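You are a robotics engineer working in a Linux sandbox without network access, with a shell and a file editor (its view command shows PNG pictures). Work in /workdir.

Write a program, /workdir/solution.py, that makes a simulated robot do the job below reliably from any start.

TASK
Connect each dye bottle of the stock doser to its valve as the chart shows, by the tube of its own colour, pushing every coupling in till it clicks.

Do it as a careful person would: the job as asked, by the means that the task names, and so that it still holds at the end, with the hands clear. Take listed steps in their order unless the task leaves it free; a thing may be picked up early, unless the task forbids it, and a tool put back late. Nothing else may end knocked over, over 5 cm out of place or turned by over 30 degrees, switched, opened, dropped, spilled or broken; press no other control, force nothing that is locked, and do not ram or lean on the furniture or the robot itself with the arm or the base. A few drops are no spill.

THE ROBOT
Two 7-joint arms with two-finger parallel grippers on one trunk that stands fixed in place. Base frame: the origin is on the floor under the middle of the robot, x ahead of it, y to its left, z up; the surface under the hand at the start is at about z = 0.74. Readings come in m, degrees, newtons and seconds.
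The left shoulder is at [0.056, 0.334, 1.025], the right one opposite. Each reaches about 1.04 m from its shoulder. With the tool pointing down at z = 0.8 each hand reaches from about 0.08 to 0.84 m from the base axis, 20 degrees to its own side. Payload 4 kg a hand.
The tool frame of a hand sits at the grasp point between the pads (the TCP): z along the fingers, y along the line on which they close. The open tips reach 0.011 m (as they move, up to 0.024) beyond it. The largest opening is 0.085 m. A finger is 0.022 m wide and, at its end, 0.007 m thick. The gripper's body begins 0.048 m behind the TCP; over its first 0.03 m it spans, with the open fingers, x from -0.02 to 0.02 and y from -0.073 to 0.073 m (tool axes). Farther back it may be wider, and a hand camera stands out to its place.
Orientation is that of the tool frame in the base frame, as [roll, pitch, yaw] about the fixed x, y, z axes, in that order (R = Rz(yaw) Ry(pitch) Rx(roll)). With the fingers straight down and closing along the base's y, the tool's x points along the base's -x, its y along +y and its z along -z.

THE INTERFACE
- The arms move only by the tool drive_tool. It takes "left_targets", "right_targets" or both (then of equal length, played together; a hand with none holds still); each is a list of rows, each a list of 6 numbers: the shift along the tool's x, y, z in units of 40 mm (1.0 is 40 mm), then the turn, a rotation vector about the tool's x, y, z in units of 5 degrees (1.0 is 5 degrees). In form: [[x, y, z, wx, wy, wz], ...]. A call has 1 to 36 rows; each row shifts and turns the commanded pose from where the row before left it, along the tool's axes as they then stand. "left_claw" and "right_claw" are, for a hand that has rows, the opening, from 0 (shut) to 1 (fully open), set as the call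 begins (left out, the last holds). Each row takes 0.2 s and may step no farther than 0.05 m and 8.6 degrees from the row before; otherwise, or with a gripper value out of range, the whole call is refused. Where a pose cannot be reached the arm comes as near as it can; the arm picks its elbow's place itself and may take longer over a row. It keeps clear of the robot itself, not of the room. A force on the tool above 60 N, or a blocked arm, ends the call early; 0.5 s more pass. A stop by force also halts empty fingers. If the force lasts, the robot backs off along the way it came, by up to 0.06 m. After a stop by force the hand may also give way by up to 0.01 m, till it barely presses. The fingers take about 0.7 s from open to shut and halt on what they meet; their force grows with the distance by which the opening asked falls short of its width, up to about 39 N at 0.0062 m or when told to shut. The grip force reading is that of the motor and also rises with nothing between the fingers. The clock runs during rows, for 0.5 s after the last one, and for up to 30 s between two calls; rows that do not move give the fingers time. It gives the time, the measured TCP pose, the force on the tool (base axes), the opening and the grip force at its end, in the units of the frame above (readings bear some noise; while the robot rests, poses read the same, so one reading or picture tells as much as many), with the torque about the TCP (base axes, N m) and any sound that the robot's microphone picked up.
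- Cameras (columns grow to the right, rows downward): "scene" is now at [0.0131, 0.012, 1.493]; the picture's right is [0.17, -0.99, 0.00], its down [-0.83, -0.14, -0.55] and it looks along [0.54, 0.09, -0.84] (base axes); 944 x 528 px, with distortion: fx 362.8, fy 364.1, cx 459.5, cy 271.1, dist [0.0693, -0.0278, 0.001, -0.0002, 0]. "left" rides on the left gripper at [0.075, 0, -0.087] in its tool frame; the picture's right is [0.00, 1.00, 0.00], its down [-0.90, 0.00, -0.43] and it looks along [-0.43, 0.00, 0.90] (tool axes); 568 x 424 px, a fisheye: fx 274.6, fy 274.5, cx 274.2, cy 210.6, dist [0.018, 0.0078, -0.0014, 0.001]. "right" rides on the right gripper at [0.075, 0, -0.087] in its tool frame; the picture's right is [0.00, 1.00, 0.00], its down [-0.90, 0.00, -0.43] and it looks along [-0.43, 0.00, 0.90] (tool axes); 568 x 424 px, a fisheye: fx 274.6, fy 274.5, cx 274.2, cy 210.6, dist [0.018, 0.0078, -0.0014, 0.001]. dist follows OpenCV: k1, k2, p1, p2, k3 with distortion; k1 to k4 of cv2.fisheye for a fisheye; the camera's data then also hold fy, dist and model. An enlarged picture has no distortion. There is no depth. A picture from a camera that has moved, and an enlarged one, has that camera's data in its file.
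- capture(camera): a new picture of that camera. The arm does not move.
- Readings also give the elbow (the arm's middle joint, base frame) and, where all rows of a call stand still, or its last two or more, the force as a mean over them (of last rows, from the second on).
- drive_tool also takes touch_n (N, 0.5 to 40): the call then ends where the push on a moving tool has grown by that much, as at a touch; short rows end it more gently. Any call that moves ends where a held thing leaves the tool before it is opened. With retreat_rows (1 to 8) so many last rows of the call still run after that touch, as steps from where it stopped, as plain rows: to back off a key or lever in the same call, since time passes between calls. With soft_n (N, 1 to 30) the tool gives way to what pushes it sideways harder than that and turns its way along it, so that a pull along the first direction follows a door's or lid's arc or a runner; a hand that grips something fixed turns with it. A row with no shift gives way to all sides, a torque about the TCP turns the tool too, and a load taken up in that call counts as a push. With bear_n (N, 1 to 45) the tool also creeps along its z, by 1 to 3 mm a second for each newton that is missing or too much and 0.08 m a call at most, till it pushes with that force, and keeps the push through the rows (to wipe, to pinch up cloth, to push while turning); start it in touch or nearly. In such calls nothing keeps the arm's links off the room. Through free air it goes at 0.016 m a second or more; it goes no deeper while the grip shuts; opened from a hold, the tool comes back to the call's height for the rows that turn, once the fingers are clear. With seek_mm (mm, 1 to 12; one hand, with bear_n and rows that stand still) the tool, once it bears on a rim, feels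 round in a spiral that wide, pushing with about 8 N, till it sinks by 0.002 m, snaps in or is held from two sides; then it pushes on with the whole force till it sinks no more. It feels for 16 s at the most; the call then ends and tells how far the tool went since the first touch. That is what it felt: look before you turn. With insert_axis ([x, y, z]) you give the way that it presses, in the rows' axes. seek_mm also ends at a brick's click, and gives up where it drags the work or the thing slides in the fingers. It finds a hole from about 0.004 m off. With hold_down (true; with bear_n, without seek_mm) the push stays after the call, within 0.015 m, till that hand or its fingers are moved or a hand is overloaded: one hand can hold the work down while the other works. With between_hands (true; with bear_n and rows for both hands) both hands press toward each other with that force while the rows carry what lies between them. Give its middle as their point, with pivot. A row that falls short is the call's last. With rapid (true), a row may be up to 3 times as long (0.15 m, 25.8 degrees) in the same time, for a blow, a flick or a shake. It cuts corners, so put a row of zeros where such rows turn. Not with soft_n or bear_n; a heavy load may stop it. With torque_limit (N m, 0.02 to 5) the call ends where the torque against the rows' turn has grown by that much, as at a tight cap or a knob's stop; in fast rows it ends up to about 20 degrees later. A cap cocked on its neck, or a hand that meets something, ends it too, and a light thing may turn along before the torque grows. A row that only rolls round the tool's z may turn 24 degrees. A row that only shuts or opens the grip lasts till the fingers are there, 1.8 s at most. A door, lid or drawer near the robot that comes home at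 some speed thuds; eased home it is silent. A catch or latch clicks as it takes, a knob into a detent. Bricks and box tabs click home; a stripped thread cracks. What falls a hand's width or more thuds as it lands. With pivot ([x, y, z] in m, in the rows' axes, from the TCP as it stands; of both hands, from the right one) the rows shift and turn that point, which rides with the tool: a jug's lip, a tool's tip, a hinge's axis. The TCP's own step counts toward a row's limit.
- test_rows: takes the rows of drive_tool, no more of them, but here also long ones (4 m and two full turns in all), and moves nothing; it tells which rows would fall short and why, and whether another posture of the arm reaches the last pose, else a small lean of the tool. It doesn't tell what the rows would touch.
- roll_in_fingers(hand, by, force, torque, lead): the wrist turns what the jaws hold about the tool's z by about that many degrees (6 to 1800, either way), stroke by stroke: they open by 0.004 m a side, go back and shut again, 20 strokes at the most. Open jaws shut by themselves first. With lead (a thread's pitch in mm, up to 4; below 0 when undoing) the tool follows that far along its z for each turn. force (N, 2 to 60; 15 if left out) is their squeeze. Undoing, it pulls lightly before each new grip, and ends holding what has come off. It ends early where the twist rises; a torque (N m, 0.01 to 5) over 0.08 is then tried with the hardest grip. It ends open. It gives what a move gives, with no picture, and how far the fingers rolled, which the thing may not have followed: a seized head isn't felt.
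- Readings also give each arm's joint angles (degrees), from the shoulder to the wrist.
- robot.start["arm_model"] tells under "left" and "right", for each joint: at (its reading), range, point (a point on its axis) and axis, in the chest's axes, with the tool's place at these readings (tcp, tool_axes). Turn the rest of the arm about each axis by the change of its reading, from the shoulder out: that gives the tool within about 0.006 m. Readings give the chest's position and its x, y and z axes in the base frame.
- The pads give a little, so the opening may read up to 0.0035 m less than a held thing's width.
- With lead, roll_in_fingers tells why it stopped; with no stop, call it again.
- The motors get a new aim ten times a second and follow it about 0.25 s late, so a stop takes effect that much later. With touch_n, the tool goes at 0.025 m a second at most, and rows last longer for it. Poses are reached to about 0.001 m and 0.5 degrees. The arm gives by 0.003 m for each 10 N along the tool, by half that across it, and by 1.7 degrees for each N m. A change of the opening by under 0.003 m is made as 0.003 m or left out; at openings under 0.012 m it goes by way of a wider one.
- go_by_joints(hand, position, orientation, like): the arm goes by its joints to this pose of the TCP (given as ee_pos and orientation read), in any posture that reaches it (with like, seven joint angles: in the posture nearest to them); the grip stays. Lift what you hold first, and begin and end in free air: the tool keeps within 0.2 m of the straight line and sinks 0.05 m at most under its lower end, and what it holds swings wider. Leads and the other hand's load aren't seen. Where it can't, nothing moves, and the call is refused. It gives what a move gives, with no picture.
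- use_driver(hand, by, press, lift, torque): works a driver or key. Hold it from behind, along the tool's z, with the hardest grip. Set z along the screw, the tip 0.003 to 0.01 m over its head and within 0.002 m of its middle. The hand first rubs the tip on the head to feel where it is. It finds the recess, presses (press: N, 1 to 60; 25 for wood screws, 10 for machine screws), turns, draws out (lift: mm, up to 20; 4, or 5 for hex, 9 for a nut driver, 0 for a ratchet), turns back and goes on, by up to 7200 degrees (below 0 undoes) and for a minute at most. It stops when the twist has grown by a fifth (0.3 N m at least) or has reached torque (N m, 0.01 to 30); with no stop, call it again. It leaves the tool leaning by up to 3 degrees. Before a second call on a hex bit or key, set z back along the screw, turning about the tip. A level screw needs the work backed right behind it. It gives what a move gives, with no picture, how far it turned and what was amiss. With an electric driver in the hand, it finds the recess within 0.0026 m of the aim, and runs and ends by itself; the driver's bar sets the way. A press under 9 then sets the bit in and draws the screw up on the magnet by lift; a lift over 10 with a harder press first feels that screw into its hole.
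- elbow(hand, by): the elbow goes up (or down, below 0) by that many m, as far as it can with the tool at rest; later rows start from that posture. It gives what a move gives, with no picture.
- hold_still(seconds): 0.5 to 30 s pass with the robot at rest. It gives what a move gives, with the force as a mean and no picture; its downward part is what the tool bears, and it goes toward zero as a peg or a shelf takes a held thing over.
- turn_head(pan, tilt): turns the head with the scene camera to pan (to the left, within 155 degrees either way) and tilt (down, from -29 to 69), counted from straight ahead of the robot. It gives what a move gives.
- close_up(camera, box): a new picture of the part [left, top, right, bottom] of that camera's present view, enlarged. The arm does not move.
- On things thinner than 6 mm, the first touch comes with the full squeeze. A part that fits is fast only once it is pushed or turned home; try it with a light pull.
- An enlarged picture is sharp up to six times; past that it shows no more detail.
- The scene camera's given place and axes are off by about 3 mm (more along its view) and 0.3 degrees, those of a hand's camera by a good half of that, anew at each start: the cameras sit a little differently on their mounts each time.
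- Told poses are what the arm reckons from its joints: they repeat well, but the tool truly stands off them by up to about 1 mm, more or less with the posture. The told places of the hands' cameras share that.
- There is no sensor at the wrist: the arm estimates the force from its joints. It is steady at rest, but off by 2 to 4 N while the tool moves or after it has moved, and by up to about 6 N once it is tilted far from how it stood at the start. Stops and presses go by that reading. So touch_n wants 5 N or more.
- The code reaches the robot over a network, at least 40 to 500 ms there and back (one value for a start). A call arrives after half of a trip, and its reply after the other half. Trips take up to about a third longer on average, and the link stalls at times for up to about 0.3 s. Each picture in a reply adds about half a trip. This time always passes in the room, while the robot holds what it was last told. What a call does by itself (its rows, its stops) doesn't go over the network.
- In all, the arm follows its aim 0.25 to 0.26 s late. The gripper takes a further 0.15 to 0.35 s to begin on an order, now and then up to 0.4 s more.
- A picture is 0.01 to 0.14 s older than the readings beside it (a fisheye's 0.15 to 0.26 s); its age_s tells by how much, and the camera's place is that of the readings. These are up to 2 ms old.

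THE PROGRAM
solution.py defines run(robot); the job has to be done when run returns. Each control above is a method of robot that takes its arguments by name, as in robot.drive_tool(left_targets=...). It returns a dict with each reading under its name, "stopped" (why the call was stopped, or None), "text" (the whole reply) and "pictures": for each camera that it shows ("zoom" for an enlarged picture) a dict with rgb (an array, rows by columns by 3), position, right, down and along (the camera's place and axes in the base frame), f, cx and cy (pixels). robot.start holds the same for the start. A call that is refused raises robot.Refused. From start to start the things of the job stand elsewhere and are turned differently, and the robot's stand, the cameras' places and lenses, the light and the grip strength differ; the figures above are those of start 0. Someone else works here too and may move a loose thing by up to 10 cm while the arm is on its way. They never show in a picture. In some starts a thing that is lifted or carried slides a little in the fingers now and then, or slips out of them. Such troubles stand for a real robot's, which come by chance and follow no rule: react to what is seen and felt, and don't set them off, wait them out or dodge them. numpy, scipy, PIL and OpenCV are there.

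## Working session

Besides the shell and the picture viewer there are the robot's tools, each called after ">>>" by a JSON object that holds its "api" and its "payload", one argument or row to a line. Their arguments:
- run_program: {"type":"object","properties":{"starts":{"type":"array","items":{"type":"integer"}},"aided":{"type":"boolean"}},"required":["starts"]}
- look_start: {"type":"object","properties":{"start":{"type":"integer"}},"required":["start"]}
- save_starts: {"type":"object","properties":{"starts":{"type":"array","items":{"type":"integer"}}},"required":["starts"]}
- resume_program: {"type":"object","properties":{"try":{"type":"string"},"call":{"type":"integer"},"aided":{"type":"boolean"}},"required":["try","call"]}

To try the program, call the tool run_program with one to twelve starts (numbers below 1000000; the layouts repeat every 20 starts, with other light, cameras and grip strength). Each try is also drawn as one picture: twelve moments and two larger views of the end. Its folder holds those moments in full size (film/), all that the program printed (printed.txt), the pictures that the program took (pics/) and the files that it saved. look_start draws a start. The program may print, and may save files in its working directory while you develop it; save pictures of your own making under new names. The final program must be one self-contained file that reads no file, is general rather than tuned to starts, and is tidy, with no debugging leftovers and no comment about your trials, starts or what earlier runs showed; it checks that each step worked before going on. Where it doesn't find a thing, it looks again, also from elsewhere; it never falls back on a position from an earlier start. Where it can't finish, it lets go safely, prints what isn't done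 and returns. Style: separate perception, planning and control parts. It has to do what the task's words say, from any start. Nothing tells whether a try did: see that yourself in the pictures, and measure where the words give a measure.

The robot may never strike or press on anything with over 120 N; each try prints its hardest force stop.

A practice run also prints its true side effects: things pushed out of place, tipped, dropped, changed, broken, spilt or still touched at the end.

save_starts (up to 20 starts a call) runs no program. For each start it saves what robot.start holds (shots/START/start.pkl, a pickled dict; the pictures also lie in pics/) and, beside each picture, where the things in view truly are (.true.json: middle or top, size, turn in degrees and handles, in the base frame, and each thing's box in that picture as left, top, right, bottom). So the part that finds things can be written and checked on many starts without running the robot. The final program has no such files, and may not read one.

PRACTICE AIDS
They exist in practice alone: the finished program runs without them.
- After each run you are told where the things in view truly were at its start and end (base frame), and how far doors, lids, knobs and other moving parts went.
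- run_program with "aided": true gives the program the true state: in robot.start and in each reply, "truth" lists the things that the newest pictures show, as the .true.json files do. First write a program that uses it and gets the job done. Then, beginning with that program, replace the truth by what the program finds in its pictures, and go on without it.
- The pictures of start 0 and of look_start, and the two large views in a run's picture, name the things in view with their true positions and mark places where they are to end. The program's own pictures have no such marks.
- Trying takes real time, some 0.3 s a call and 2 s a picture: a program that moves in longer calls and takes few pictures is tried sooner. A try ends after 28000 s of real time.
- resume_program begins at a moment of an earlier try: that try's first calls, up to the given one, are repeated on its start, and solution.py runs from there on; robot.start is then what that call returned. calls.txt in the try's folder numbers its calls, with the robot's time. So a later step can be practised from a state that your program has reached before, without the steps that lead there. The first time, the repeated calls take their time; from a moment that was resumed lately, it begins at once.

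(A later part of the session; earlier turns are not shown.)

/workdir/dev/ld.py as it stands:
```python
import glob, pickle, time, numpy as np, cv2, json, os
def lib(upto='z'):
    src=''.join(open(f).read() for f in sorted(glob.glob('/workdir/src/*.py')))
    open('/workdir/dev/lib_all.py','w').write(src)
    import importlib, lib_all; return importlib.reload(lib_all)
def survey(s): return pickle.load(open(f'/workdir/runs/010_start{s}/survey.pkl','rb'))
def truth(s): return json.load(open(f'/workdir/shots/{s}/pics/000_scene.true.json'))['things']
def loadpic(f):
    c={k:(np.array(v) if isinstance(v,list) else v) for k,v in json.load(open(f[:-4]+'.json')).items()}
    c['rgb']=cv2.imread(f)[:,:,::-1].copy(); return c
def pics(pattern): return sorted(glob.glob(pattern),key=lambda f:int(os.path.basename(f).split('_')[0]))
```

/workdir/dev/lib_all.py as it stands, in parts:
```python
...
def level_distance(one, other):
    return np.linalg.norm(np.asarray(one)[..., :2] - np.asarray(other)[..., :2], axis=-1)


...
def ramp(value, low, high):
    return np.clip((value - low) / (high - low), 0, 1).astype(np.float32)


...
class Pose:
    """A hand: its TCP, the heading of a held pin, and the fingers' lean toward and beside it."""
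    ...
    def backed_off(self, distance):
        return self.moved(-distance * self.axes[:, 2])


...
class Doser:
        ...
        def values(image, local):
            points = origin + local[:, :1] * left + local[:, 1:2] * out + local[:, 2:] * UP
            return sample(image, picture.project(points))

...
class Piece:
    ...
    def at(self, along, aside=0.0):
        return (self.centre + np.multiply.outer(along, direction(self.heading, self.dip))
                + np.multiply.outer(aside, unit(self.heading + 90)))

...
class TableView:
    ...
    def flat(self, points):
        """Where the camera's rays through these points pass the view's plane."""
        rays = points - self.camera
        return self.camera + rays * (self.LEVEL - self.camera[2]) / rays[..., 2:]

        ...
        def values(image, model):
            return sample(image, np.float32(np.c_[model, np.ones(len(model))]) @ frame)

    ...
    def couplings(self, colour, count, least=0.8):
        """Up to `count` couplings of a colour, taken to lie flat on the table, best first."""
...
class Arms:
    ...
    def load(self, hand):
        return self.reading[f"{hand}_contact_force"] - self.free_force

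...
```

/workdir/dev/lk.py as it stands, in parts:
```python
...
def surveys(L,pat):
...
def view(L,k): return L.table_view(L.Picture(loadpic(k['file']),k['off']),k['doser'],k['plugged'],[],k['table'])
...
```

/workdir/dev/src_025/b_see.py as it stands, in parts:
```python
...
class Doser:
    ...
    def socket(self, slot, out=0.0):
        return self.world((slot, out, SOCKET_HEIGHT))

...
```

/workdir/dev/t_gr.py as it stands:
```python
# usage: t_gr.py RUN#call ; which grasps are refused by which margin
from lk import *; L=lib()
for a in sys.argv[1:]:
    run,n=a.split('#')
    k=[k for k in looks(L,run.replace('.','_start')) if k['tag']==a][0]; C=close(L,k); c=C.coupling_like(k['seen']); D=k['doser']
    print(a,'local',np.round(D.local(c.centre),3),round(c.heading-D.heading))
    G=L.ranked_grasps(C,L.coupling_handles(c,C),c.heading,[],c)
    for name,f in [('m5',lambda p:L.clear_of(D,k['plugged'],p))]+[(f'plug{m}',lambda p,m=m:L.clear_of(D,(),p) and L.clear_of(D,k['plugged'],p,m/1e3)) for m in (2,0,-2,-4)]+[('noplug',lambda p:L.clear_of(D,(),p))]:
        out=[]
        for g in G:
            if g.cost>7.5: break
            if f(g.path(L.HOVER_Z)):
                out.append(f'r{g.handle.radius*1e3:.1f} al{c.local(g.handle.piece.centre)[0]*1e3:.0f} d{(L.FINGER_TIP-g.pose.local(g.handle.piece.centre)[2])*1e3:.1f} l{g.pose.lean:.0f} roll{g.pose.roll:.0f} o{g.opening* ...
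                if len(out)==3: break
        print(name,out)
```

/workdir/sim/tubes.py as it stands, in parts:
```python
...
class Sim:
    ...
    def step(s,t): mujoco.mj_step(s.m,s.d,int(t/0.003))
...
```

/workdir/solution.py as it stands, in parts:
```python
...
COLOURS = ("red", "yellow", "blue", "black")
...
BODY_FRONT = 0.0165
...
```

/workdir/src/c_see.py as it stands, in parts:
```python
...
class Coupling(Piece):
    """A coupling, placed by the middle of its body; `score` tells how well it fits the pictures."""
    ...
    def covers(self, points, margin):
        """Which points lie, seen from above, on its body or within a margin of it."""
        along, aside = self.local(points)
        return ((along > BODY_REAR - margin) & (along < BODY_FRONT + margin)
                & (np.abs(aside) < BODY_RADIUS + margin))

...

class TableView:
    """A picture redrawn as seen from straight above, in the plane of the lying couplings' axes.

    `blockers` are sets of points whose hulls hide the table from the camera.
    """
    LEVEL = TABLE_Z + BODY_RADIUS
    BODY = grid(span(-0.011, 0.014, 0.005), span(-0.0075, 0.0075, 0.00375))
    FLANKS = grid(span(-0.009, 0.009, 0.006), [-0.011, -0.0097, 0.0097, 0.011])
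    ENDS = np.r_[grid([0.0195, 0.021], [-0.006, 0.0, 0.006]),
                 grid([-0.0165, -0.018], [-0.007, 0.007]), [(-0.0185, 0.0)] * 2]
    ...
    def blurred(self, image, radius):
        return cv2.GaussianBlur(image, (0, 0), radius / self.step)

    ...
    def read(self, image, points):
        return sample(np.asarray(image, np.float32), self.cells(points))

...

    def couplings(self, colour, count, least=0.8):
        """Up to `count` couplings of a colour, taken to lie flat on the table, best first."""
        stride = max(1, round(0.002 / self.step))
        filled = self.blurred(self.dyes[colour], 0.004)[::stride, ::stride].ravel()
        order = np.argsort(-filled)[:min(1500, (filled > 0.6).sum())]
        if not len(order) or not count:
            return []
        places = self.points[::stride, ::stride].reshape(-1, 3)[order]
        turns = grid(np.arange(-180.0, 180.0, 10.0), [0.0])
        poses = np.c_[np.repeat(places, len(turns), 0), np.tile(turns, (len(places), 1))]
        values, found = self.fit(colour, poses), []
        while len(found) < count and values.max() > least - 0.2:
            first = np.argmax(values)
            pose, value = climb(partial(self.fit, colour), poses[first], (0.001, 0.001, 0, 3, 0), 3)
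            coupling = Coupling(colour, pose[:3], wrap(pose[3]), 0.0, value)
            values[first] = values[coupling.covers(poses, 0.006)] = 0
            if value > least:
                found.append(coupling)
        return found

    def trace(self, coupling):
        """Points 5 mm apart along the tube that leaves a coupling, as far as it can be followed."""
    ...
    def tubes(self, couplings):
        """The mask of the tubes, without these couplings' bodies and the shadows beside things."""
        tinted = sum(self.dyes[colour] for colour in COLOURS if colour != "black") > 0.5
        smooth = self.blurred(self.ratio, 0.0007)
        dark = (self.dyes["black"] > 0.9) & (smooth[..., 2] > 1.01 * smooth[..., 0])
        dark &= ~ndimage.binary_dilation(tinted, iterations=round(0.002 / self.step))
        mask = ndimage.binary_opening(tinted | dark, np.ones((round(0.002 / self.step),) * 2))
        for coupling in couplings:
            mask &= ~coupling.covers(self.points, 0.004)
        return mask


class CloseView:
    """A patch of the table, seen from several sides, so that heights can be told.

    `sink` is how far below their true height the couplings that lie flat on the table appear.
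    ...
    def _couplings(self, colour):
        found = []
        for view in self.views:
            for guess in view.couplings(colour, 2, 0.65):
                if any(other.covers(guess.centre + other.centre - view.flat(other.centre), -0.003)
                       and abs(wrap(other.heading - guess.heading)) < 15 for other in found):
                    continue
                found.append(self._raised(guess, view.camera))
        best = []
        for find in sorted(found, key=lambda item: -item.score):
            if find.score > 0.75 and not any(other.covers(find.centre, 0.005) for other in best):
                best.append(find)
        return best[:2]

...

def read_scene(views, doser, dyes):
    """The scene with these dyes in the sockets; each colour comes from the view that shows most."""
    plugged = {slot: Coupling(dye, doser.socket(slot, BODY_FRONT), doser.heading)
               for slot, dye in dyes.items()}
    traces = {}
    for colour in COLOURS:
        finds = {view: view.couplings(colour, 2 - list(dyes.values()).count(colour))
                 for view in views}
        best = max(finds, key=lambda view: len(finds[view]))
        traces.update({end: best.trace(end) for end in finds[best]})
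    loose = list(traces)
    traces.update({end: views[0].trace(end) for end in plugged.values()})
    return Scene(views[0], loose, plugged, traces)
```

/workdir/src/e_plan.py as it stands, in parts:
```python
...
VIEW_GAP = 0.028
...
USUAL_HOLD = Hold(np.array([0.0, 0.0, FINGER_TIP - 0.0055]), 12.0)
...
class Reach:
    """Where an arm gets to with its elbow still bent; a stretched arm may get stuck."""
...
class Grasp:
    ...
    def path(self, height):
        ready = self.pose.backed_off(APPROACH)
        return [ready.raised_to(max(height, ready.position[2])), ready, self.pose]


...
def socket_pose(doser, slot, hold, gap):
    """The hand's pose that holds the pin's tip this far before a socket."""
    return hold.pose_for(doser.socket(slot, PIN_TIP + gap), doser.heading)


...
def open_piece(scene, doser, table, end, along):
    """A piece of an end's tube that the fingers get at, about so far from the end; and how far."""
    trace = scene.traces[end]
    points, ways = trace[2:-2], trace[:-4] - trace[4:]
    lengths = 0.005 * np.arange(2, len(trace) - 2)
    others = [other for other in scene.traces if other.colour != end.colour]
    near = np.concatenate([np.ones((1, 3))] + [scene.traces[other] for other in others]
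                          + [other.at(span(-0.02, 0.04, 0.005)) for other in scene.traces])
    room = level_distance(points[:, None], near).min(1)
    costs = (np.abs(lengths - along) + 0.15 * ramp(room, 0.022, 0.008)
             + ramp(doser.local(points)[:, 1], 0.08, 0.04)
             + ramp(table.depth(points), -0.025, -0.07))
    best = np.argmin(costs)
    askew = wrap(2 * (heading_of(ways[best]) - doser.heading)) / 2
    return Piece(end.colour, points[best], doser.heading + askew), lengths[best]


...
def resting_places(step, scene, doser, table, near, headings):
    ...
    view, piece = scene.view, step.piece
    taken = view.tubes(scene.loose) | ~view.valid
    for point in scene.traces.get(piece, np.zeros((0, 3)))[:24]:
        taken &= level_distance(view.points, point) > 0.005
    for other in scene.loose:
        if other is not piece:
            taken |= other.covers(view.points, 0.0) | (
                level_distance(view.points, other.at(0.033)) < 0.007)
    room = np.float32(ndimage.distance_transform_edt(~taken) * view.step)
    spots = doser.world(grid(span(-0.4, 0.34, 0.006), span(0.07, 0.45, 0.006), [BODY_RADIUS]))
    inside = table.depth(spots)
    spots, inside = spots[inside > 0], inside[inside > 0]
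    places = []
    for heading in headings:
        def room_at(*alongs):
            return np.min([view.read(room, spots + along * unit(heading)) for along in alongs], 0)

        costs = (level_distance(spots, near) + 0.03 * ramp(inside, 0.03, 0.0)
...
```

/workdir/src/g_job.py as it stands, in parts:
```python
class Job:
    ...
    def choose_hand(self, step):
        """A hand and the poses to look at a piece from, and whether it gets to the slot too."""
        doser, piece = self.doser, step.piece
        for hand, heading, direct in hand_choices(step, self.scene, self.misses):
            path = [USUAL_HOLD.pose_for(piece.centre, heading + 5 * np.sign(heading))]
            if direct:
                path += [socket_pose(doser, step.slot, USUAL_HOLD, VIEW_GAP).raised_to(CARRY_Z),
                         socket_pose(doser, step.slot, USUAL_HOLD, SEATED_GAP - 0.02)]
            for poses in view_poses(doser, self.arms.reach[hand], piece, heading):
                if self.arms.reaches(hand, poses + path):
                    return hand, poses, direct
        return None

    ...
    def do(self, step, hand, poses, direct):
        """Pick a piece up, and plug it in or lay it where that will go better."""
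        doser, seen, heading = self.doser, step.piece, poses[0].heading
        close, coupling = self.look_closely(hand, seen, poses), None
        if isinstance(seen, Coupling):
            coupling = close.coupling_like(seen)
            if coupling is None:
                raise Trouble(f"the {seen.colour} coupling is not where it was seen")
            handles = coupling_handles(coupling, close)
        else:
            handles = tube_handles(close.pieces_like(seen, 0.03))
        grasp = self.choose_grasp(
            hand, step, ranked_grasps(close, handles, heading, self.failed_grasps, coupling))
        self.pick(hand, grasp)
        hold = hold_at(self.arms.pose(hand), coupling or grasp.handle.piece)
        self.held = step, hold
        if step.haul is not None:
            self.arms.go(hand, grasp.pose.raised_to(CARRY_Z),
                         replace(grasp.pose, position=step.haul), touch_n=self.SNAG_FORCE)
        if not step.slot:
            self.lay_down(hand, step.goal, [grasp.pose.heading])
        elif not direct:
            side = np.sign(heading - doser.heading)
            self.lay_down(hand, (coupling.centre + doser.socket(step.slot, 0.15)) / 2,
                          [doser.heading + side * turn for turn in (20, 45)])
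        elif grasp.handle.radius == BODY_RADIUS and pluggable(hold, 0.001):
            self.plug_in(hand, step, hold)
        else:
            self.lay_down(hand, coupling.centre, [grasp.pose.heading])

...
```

```bash
cd /workdir; python - <<'E'
import re
p='src/e_plan.py'; s=open(p).read()
old=s[s.index("    trace = scene.traces[end]\n    points, ways"):s.index("    costs = (np.abs(lengths - along)")]
new='''    view, trace = scene.view, scene.traces[end]
    points, ways = trace[2:-2], trace[:-4] - trace[4:]
    lengths = 0.005 * np.arange(2, len(trace) - 2)
    taken = view.tubes(()) & (view.blurred(view.dyes[end.colour], 0.001) < 0.2)
    for coupling in scene.loose:
        taken |= coupling.covers(view.points, 0.0)
    room = view.read(view.room(taken), points)
'''
s=s.replace(old,new)
s=s.replace("0.15 * ramp(room, 0.022, 0.008)","0.2 * ramp(room, 0.018, 0.004)")
s=s.replace("    room = np.float32(ndimage.distance_transform_edt(~taken) * view.step)\n","    room = view.room(taken)\n")
open(p,'w').write(s)
p='src/c_see.py'; s=open(p).read()
s=s.replace('''            mask &= ~coupling.covers(self.points, 0.004)
        return mask
''','''            mask &= ~coupling.covers(self.points, 0.004)
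        return mask

    def room(self, taken):
        """How far each cell lies from those that are taken."""
        return np.float32(ndimage.distance_transform_edt(~taken) * self.step)
''')
open(p,'w').write(s)
p='src/g_job.py'; s=open(p).read()
s=s.replace('''            if direct:
                path += [socket_pose(doser, step.slot, USUAL_HOLD, VIEW_GAP)''','''            if step.haul is not None:
                path.append(Pose(step.haul, heading))
            if direct:
                path += [socket_pose(doser, step.slot, USUAL_HOLD, VIEW_GAP)''')
open(p,'w').write(s)
E
cd dev; python - <<'E'
from ld import *; L=lib()
st,LOG=pickle.load(open('/workdir/runs/026_start85/log.pkl','rb'))
R=L.Reach(st,'right'); P=L.Pose(np.array([0.3813,0.2768,0.9275]),11.8,-4.9)
print(R.length-R.MARGIN,np.linalg.norm(P.backed_off(R.hand_length).position-R.shoulder))
E
python t_tr.py 026.75:378 026.75:427 025.55:394 025.49:387 025.63:373 026.85:335 025.61:125 020.35:400 021.55:400; cat /tmp/s2/log.txt
```

```text
0.7192380863104516 0.7383237708200187
026.75:378 [('plug', 45, 0.53, False), ('draw', 0, np.float64(0.43), False), ('fetch', 0, np.float64(0.26), False)]
026.75:427 [('plug', 45, 0.53, False), ('draw', 0, np.float64(0.43), False), ('fetch', 0, np.float64(0.26), False)]
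025.55:394 [('fetch', 0, np.float64(0.25), False)]
025.49:387 [('plug', 98, 0.53, False), ('fetch', 0, np.float64(0.49), True), ('draw', 0, np.float64(0.49), False)]
025.63:373 [('fetch', 0, np.float64(0.43), True)]
026.85:335 [('fetch', 0, np.float64(0.26), True)]
025.61:125 [('clear', 48, 0.53, False), ('plug', 48, 0.53, False), ('plug', 34, 0.53, False), ('draw', 0, np.float64(0.52), False), ('draw', 0, np.float64(0.52), False)]
020.35:400 [('plug', 102, 0.53, False), ('draw', 0, np.float64(0.49), False), ('fetch', 0, np.float64(0.49), False)]
021.55:400 [('plug', 99, 0.53, False), ('draw', 0, np.float64(0.49), False), ('fetch', 0, np.float64(0.49), False)]
```

View /workdir/view/t.png

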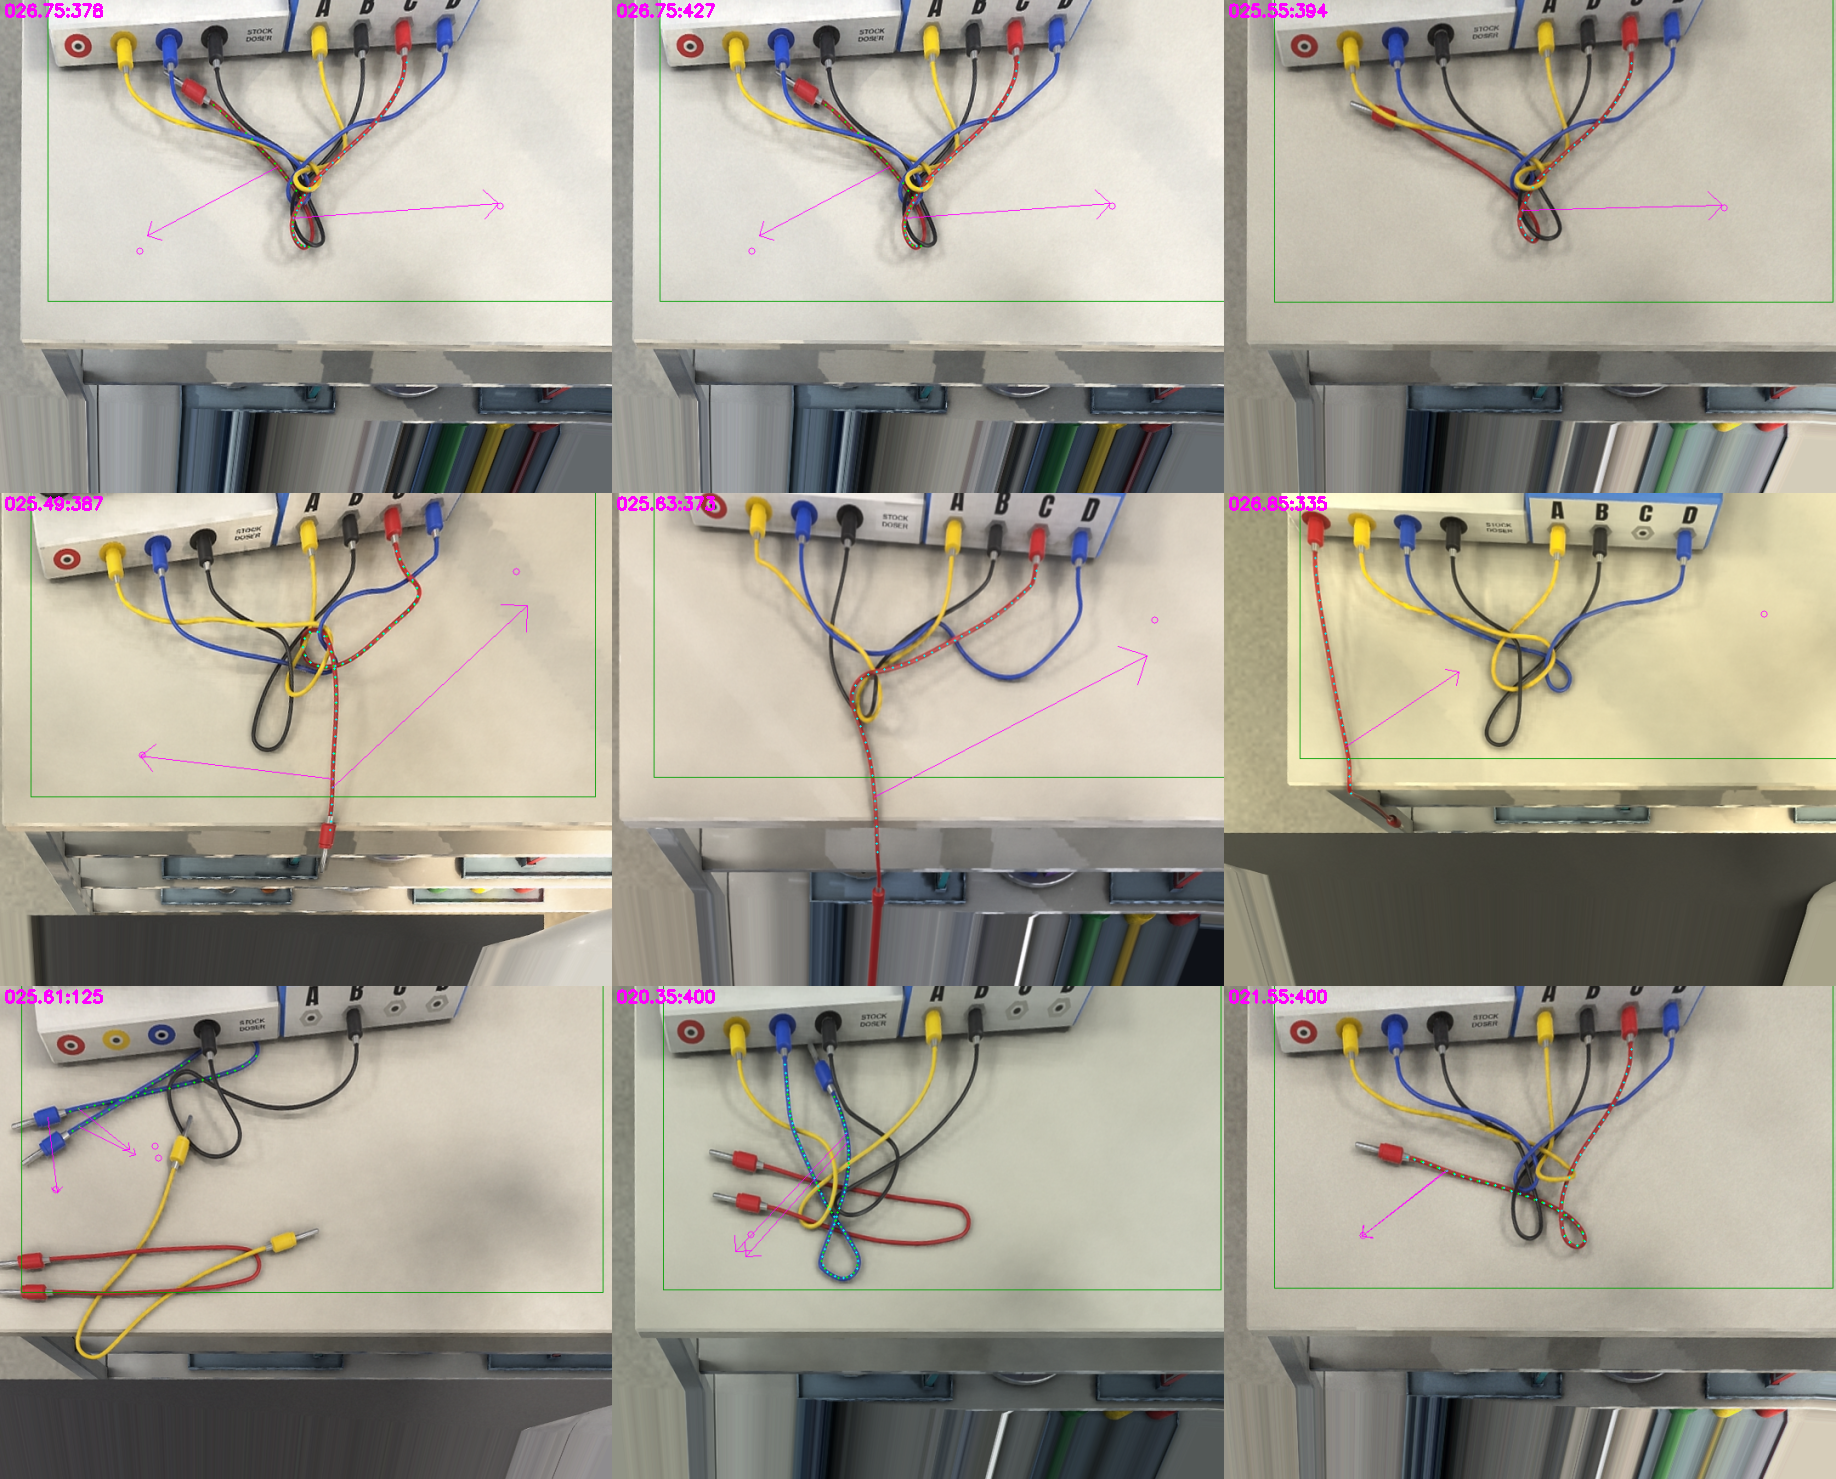

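```bash
cd /workdir/dev; cat t_surv.py; cat > t_occ.py <<'E'
from lk import *; L=lib()
rows=[]
for k in surveys(L,sys.argv[1]):
    v=view(L,k); D=k['doser']; out=[]
    for c in L.COLOURS:
        n=2-list(k['plugged'].values()).count(c)
        if not n: continue
        F=v.couplings(c,n,0.45); T=[np.array(t['centre']) for t in k['truth'] if t['name']==c+' coupling']
        for f in F:
            if f.score<0.95:
                d=min([L.level_distance(v.flat(t),f.at(0.0115)) for t in T] or [9]); out.append(f'{c} {f.score:.2f} {"ok" if d<0.012 else "FALSE %.3f"%d}')
        if len(F)<n: out.append(f'{c} none')
    if out: print(k['tag'],out,flush=True)
E
timeout 560 python t_occ.py '025_start[456][1359]'; cat /tmp/s2/log.txt
```

```text
# survey finds against the truth
from lk import *; L=lib(); n=bad=0
for pat in sys.argv[1:]:
  for k in surveys(L,pat):
    if not k['truth']: continue
    V=view(L,k); D=k['doser']
    for colour in L.COLOURS:
        need=2-list(k['plugged'].values()).count(colour)
        T=[np.array(t['centre']) for t in k['truth'] if t['name'].startswith(colour)]
        T=[t for t in T if t[2]>.74 and not any(np.linalg.norm(t-D.socket(s,.005))<.016 for s in k['plugged'])]
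        F=V.couplings(colour,need); dist=lambda c,t:np.linalg.norm(V.flat(t)[:2]-c.at(.0115)[:2])
        fp=[round(c.score,2) for c in F if not any(dist(c,t)<.012 for t in T)]; miss=[D.local(t).round(3).tolist() for t in T if not any(dist(c,t)<.012 for c in F)]
        n+=len(T)
        if fp or miss: bad+=1; print(k['tag'],colour,'false',fp,'missed',miss,flush=True)
print(n,bad)
025.55#371 ['red 0.69 ok']
025.55#394 ['red 0.69 ok']
025.55#413 ['red 0.69 ok']
025.55#436 ['red 0.69 ok']
025.55#459 ['red 0.69 ok']
025.55#482 ['red 0.69 ok']
025.55#505 ['red 0.69 ok']
025.55#528 ['red 0.69 ok']
025.63#341 ['red none']
025.63#357 ['red none']
025.63#373 ['red none']
025.63#397 ['red none']
025.63#415 ['red none']
025.63#433 ['red none']
025.63#452 ['red none']
025.63#470 ['red none']
025.63#488 ['red none']
```

```bash
cd /workdir; python - <<'E'
p='src/c_see.py'; s=open(p).read()
old=s[s.index("def read_scene("):s.index("    loose = list(traces)")]
new='''def read_scene(views, doser, dyes):
    """The scene with these dyes in the sockets; each colour comes from the view that shows most.

    Once all three cameras have looked, a coupling that is partly covered counts too.
    """
    plugged = {slot: Coupling(dye, doser.socket(slot, BODY_FRONT), doser.heading)
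               for slot, dye in dyes.items()}
    traces, least = {}, SURE_FIT if len(views) < 3 else FAIR_FIT
    for colour in COLOURS:
        finds = {view: view.couplings(colour, 2 - list(dyes.values()).count(colour), least)
                 for view in views}
        best = max(finds, key=lambda view: sum(min(end.score, SURE_FIT) for end in finds[view]))
        traces.update({end: best.trace(end) for end in finds[best]})
'''
s=s.replace(old,new)
s=s.replace("def couplings(self, colour, count, least=0.8):","def couplings(self, colour, count, least):")
s=s.replace("view.couplings(colour, 2, 0.65)","view.couplings(colour, 2, FAIR_FIT)")
s=s.replace("if find.score > 0.75 and not any","if find.score > 0.75 and not any")
open(p,'w').write(s)
E
sed -n 1,60p src/b_see.py; tail -30 solution.py; sed -i 's/V.couplings(colour,need)/V.couplings(colour,need,0.8)/' dev/t_surv.py; cat /tmp/s2/log.txt; ps aux | grep strat2 | head -3
```

```text
# ----------------------------------------------------------------------------------------------
# Perception
# ----------------------------------------------------------------------------------------------

def sample(image, pixels):
    """Bilinear values of an image at an array of (column, row) pixels."""
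    flat = np.asarray(pixels, np.float32).reshape(-1, 2)
    count, width = len(flat), 1024
    padded = np.zeros((-(-count // width) * width, 2), np.float32)
    padded[:count] = flat
    values = cv2.remap(image, padded.reshape(-1, width, 2), None, cv2.INTER_LINEAR,
                       borderMode=cv2.BORDER_REPLICATE)
    return values.reshape((-1,) + image.shape[2:])[:count].reshape(
        np.shape(pixels)[:-1] + image.shape[2:])


class Picture:
    """A picture with its camera's model; `shift` corrects the camera's told place."""

    def __init__(self, data, shift=0.0):
        self.rgb = np.asarray(data["rgb"], np.float32)
        self.size = np.array(self.rgb.shape[1::-1])
        self.position = np.array(data["position"], float) + shift
        self.axes = np.stack([data["right"], data["down"], data["along"]], 1).astype(float)
        self.focal = np.array([data["f"], data.get("fy", data["f"])], float)
        self.centre = np.array([data["cx"], data["cy"]], float)
        self.model = data.get("model")
        self.dist = data.get("dist")

    def project(self, points):
        local = (np.asarray(points) - self.position) @ self.axes
        if self.model == "fisheye":
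            radius = np.maximum(np.linalg.norm(local[..., :2], axis=-1, keepdims=True), 1e-9)
            angle = np.arctan2(radius, local[..., 2:])
            bent = angle * (1 + sum(k * angle ** (2 * i + 2) for i, k in enumerate(self.dist)))
            return local[..., :2] / radius * bent * self.focal + self.centre
        flat = local[..., :2] / np.maximum(local[..., 2:], 1e-6)
        if self.dist is not None:
            k1, k2, p1, p2, k3 = self.dist
            x, y = flat[..., 0], flat[..., 1]
            true_r2 = x * x + y * y
            r2 = np.minimum(true_r2, 2.5)
            gain = 1 + k1 * r2 + k2 * r2 ** 2 + k3 * r2 ** 3
            flat = np.stack([x * gain + 2 * p1 * x * y + p2 * (true_r2 + 2 * x * x),
                             y * gain + 2 * p2 * x * y + p1 * (true_r2 + 2 * y * y)], -1)
        return flat * self.focal + self.centre

    def contains(self, pixels, margin=1):
        return np.all((pixels >= margin) & (pixels <= self.size - 1 - margin), -1)

    def colours(self, points):
        return sample(self.rgb, self.project(points))

    def box(self, points):
        """The part of this picture that shows the points, as close_up takes it."""
        pixels = self.project(points).reshape(-1, 2)
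        low = np.clip(pixels.min(0), 0, self.size - 40)
        high = np.clip(pixels.max(0), low + 40, self.size)
        return [int(value) for value in (*low, *high)]

        choose_hand=None, pick=lambda s, a, r: _hand(s, a, r) + ' ' + _err(a[1].handle.piece), carry=_hand, lay_down=_hand, plug_in=_hand, enter=_hand, leave_in=_hand, withdraw=_hand, hold_doser=_hand, press_home=None, let_go=_hand).items():
    if hasattr(Job, _n): _trace(Job, _n, _a)
_run = run
def run(robot):
    global _P
    _P = _Proxy(robot); t = _time.process_time()
    try:
        _run(_P)
    except Exception:
        _tb.print_exc(); print('CRASH')
    finally:
        _note(f'cpu {_time.process_time()-t:.0f}')
        if type(robot).__name__ != 'Replay':
            _pk.dump(({k: v for k, v in robot.start.items() if k != 'pictures'}, _LOG), open('log.pkl', 'wb'))
            _pk.dump(_STATES, open('states.pkl', 'wb'))
            open('notes.txt', 'w').write('\n'.join(_NOTES) + '\n')

_D = {3: (0.692, -0.05, -4.592), 12: (0.628, -0.003, -7.025), 15: (0.656, -0.102, 3.837), 11: (0.562, 0.027, -1.795), 16: (0.64, -0.182, 8.526), 17: (0.637, -0.093, 1.714), 7: (0.518, -0.115, -6.883), 13: (0.578, -0.077, -10.809), 5: (0.504, 0.071, -3.125), 18: (0.65, -0.143, 14.621), 1: (0.559, 0.004, 5.696), 9: (0.588, -0.111, 8.444), 10: (0.557, -0.112, -7.771), 8: (0.596, -0.072, 14.675), 4: (0.591, -0.064, 14.442), 6: (0.596, -0.103, -0.338), 19: (0.69, -0.035, -3.289), 2: (0.584, -0.206, 12.631), 0: (0.606, 0.003, -5.887), 14: (0.535, -0.084, 5.444)}
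_measure = Job.measure_doser
def _provoke(self):
    global hand_choices, first_slot
    _measure(self)
    lay = min(_D, key=lambda k: np.hypot(_D[k][0] - self.doser.x, _D[k][1] - self.doser.y) + 0.003 * abs(_D[k][2] - self.doser.heading))
    _note(f'layout {lay}')
    hc, fs = hand_choices, first_slot
    if lay in (0, 16, 17, 6, 8):
        hand_choices = lambda step, scene, misses: sorted(hc(step, scene, misses), key=lambda c: not (step.piece.colour == 'red' and step.anchor in scene.loose and c[2] and abs(c[1]) > 190))
    if lay in (5, 12, 13):
        first_slot = lambda scene, doser, end, free: max(free) if end.colour == 'red' else fs(scene, doser, end, free)
Job.measure_doser = _provoke
0 1 .cc. V0:.... V0s:.... V1:.B.. V2:.... V4:.... V6:.... V7:.... V8:.... V9:....
```

```bash
cd /workdir; python - <<'E'
s=open('solution.py').read(); t=s[s.index('_D = {3:'):]
t=t.replace("if lay in (0, 16, 17, 6, 8):","if lay in ():").replace("if lay in (5, 12, 13):","if lay in (5,):")
open('dev/provoke.py','w').write('\n'+t)
p='src/c_see.py'; s=open(p).read()
s=s.replace('''class TableView:
''','''SURE_FIT = 0.8
FAIR_FIT = 0.63


class TableView:
''',1)
open(p,'w').write(s)
E
dev/build.sh; cat dev/provoke.py >> solution.py; cd dev; python t_tr.py 025.55:394 >/dev/null && python t_gr.py '026.75#550' | head -2
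```

```text
1940 solution.py
026.75#550 local [-0.19   0.041  0.012] -23
m5 ['r8.5 al-11 d6.8 l0 roll0 o27 c6.34', 'r8.5 al-11 d5.5 l0 roll0 o27 c6.34', 'r8.5 al-11 d4.0 l0 roll0 o27 c6.42']
```

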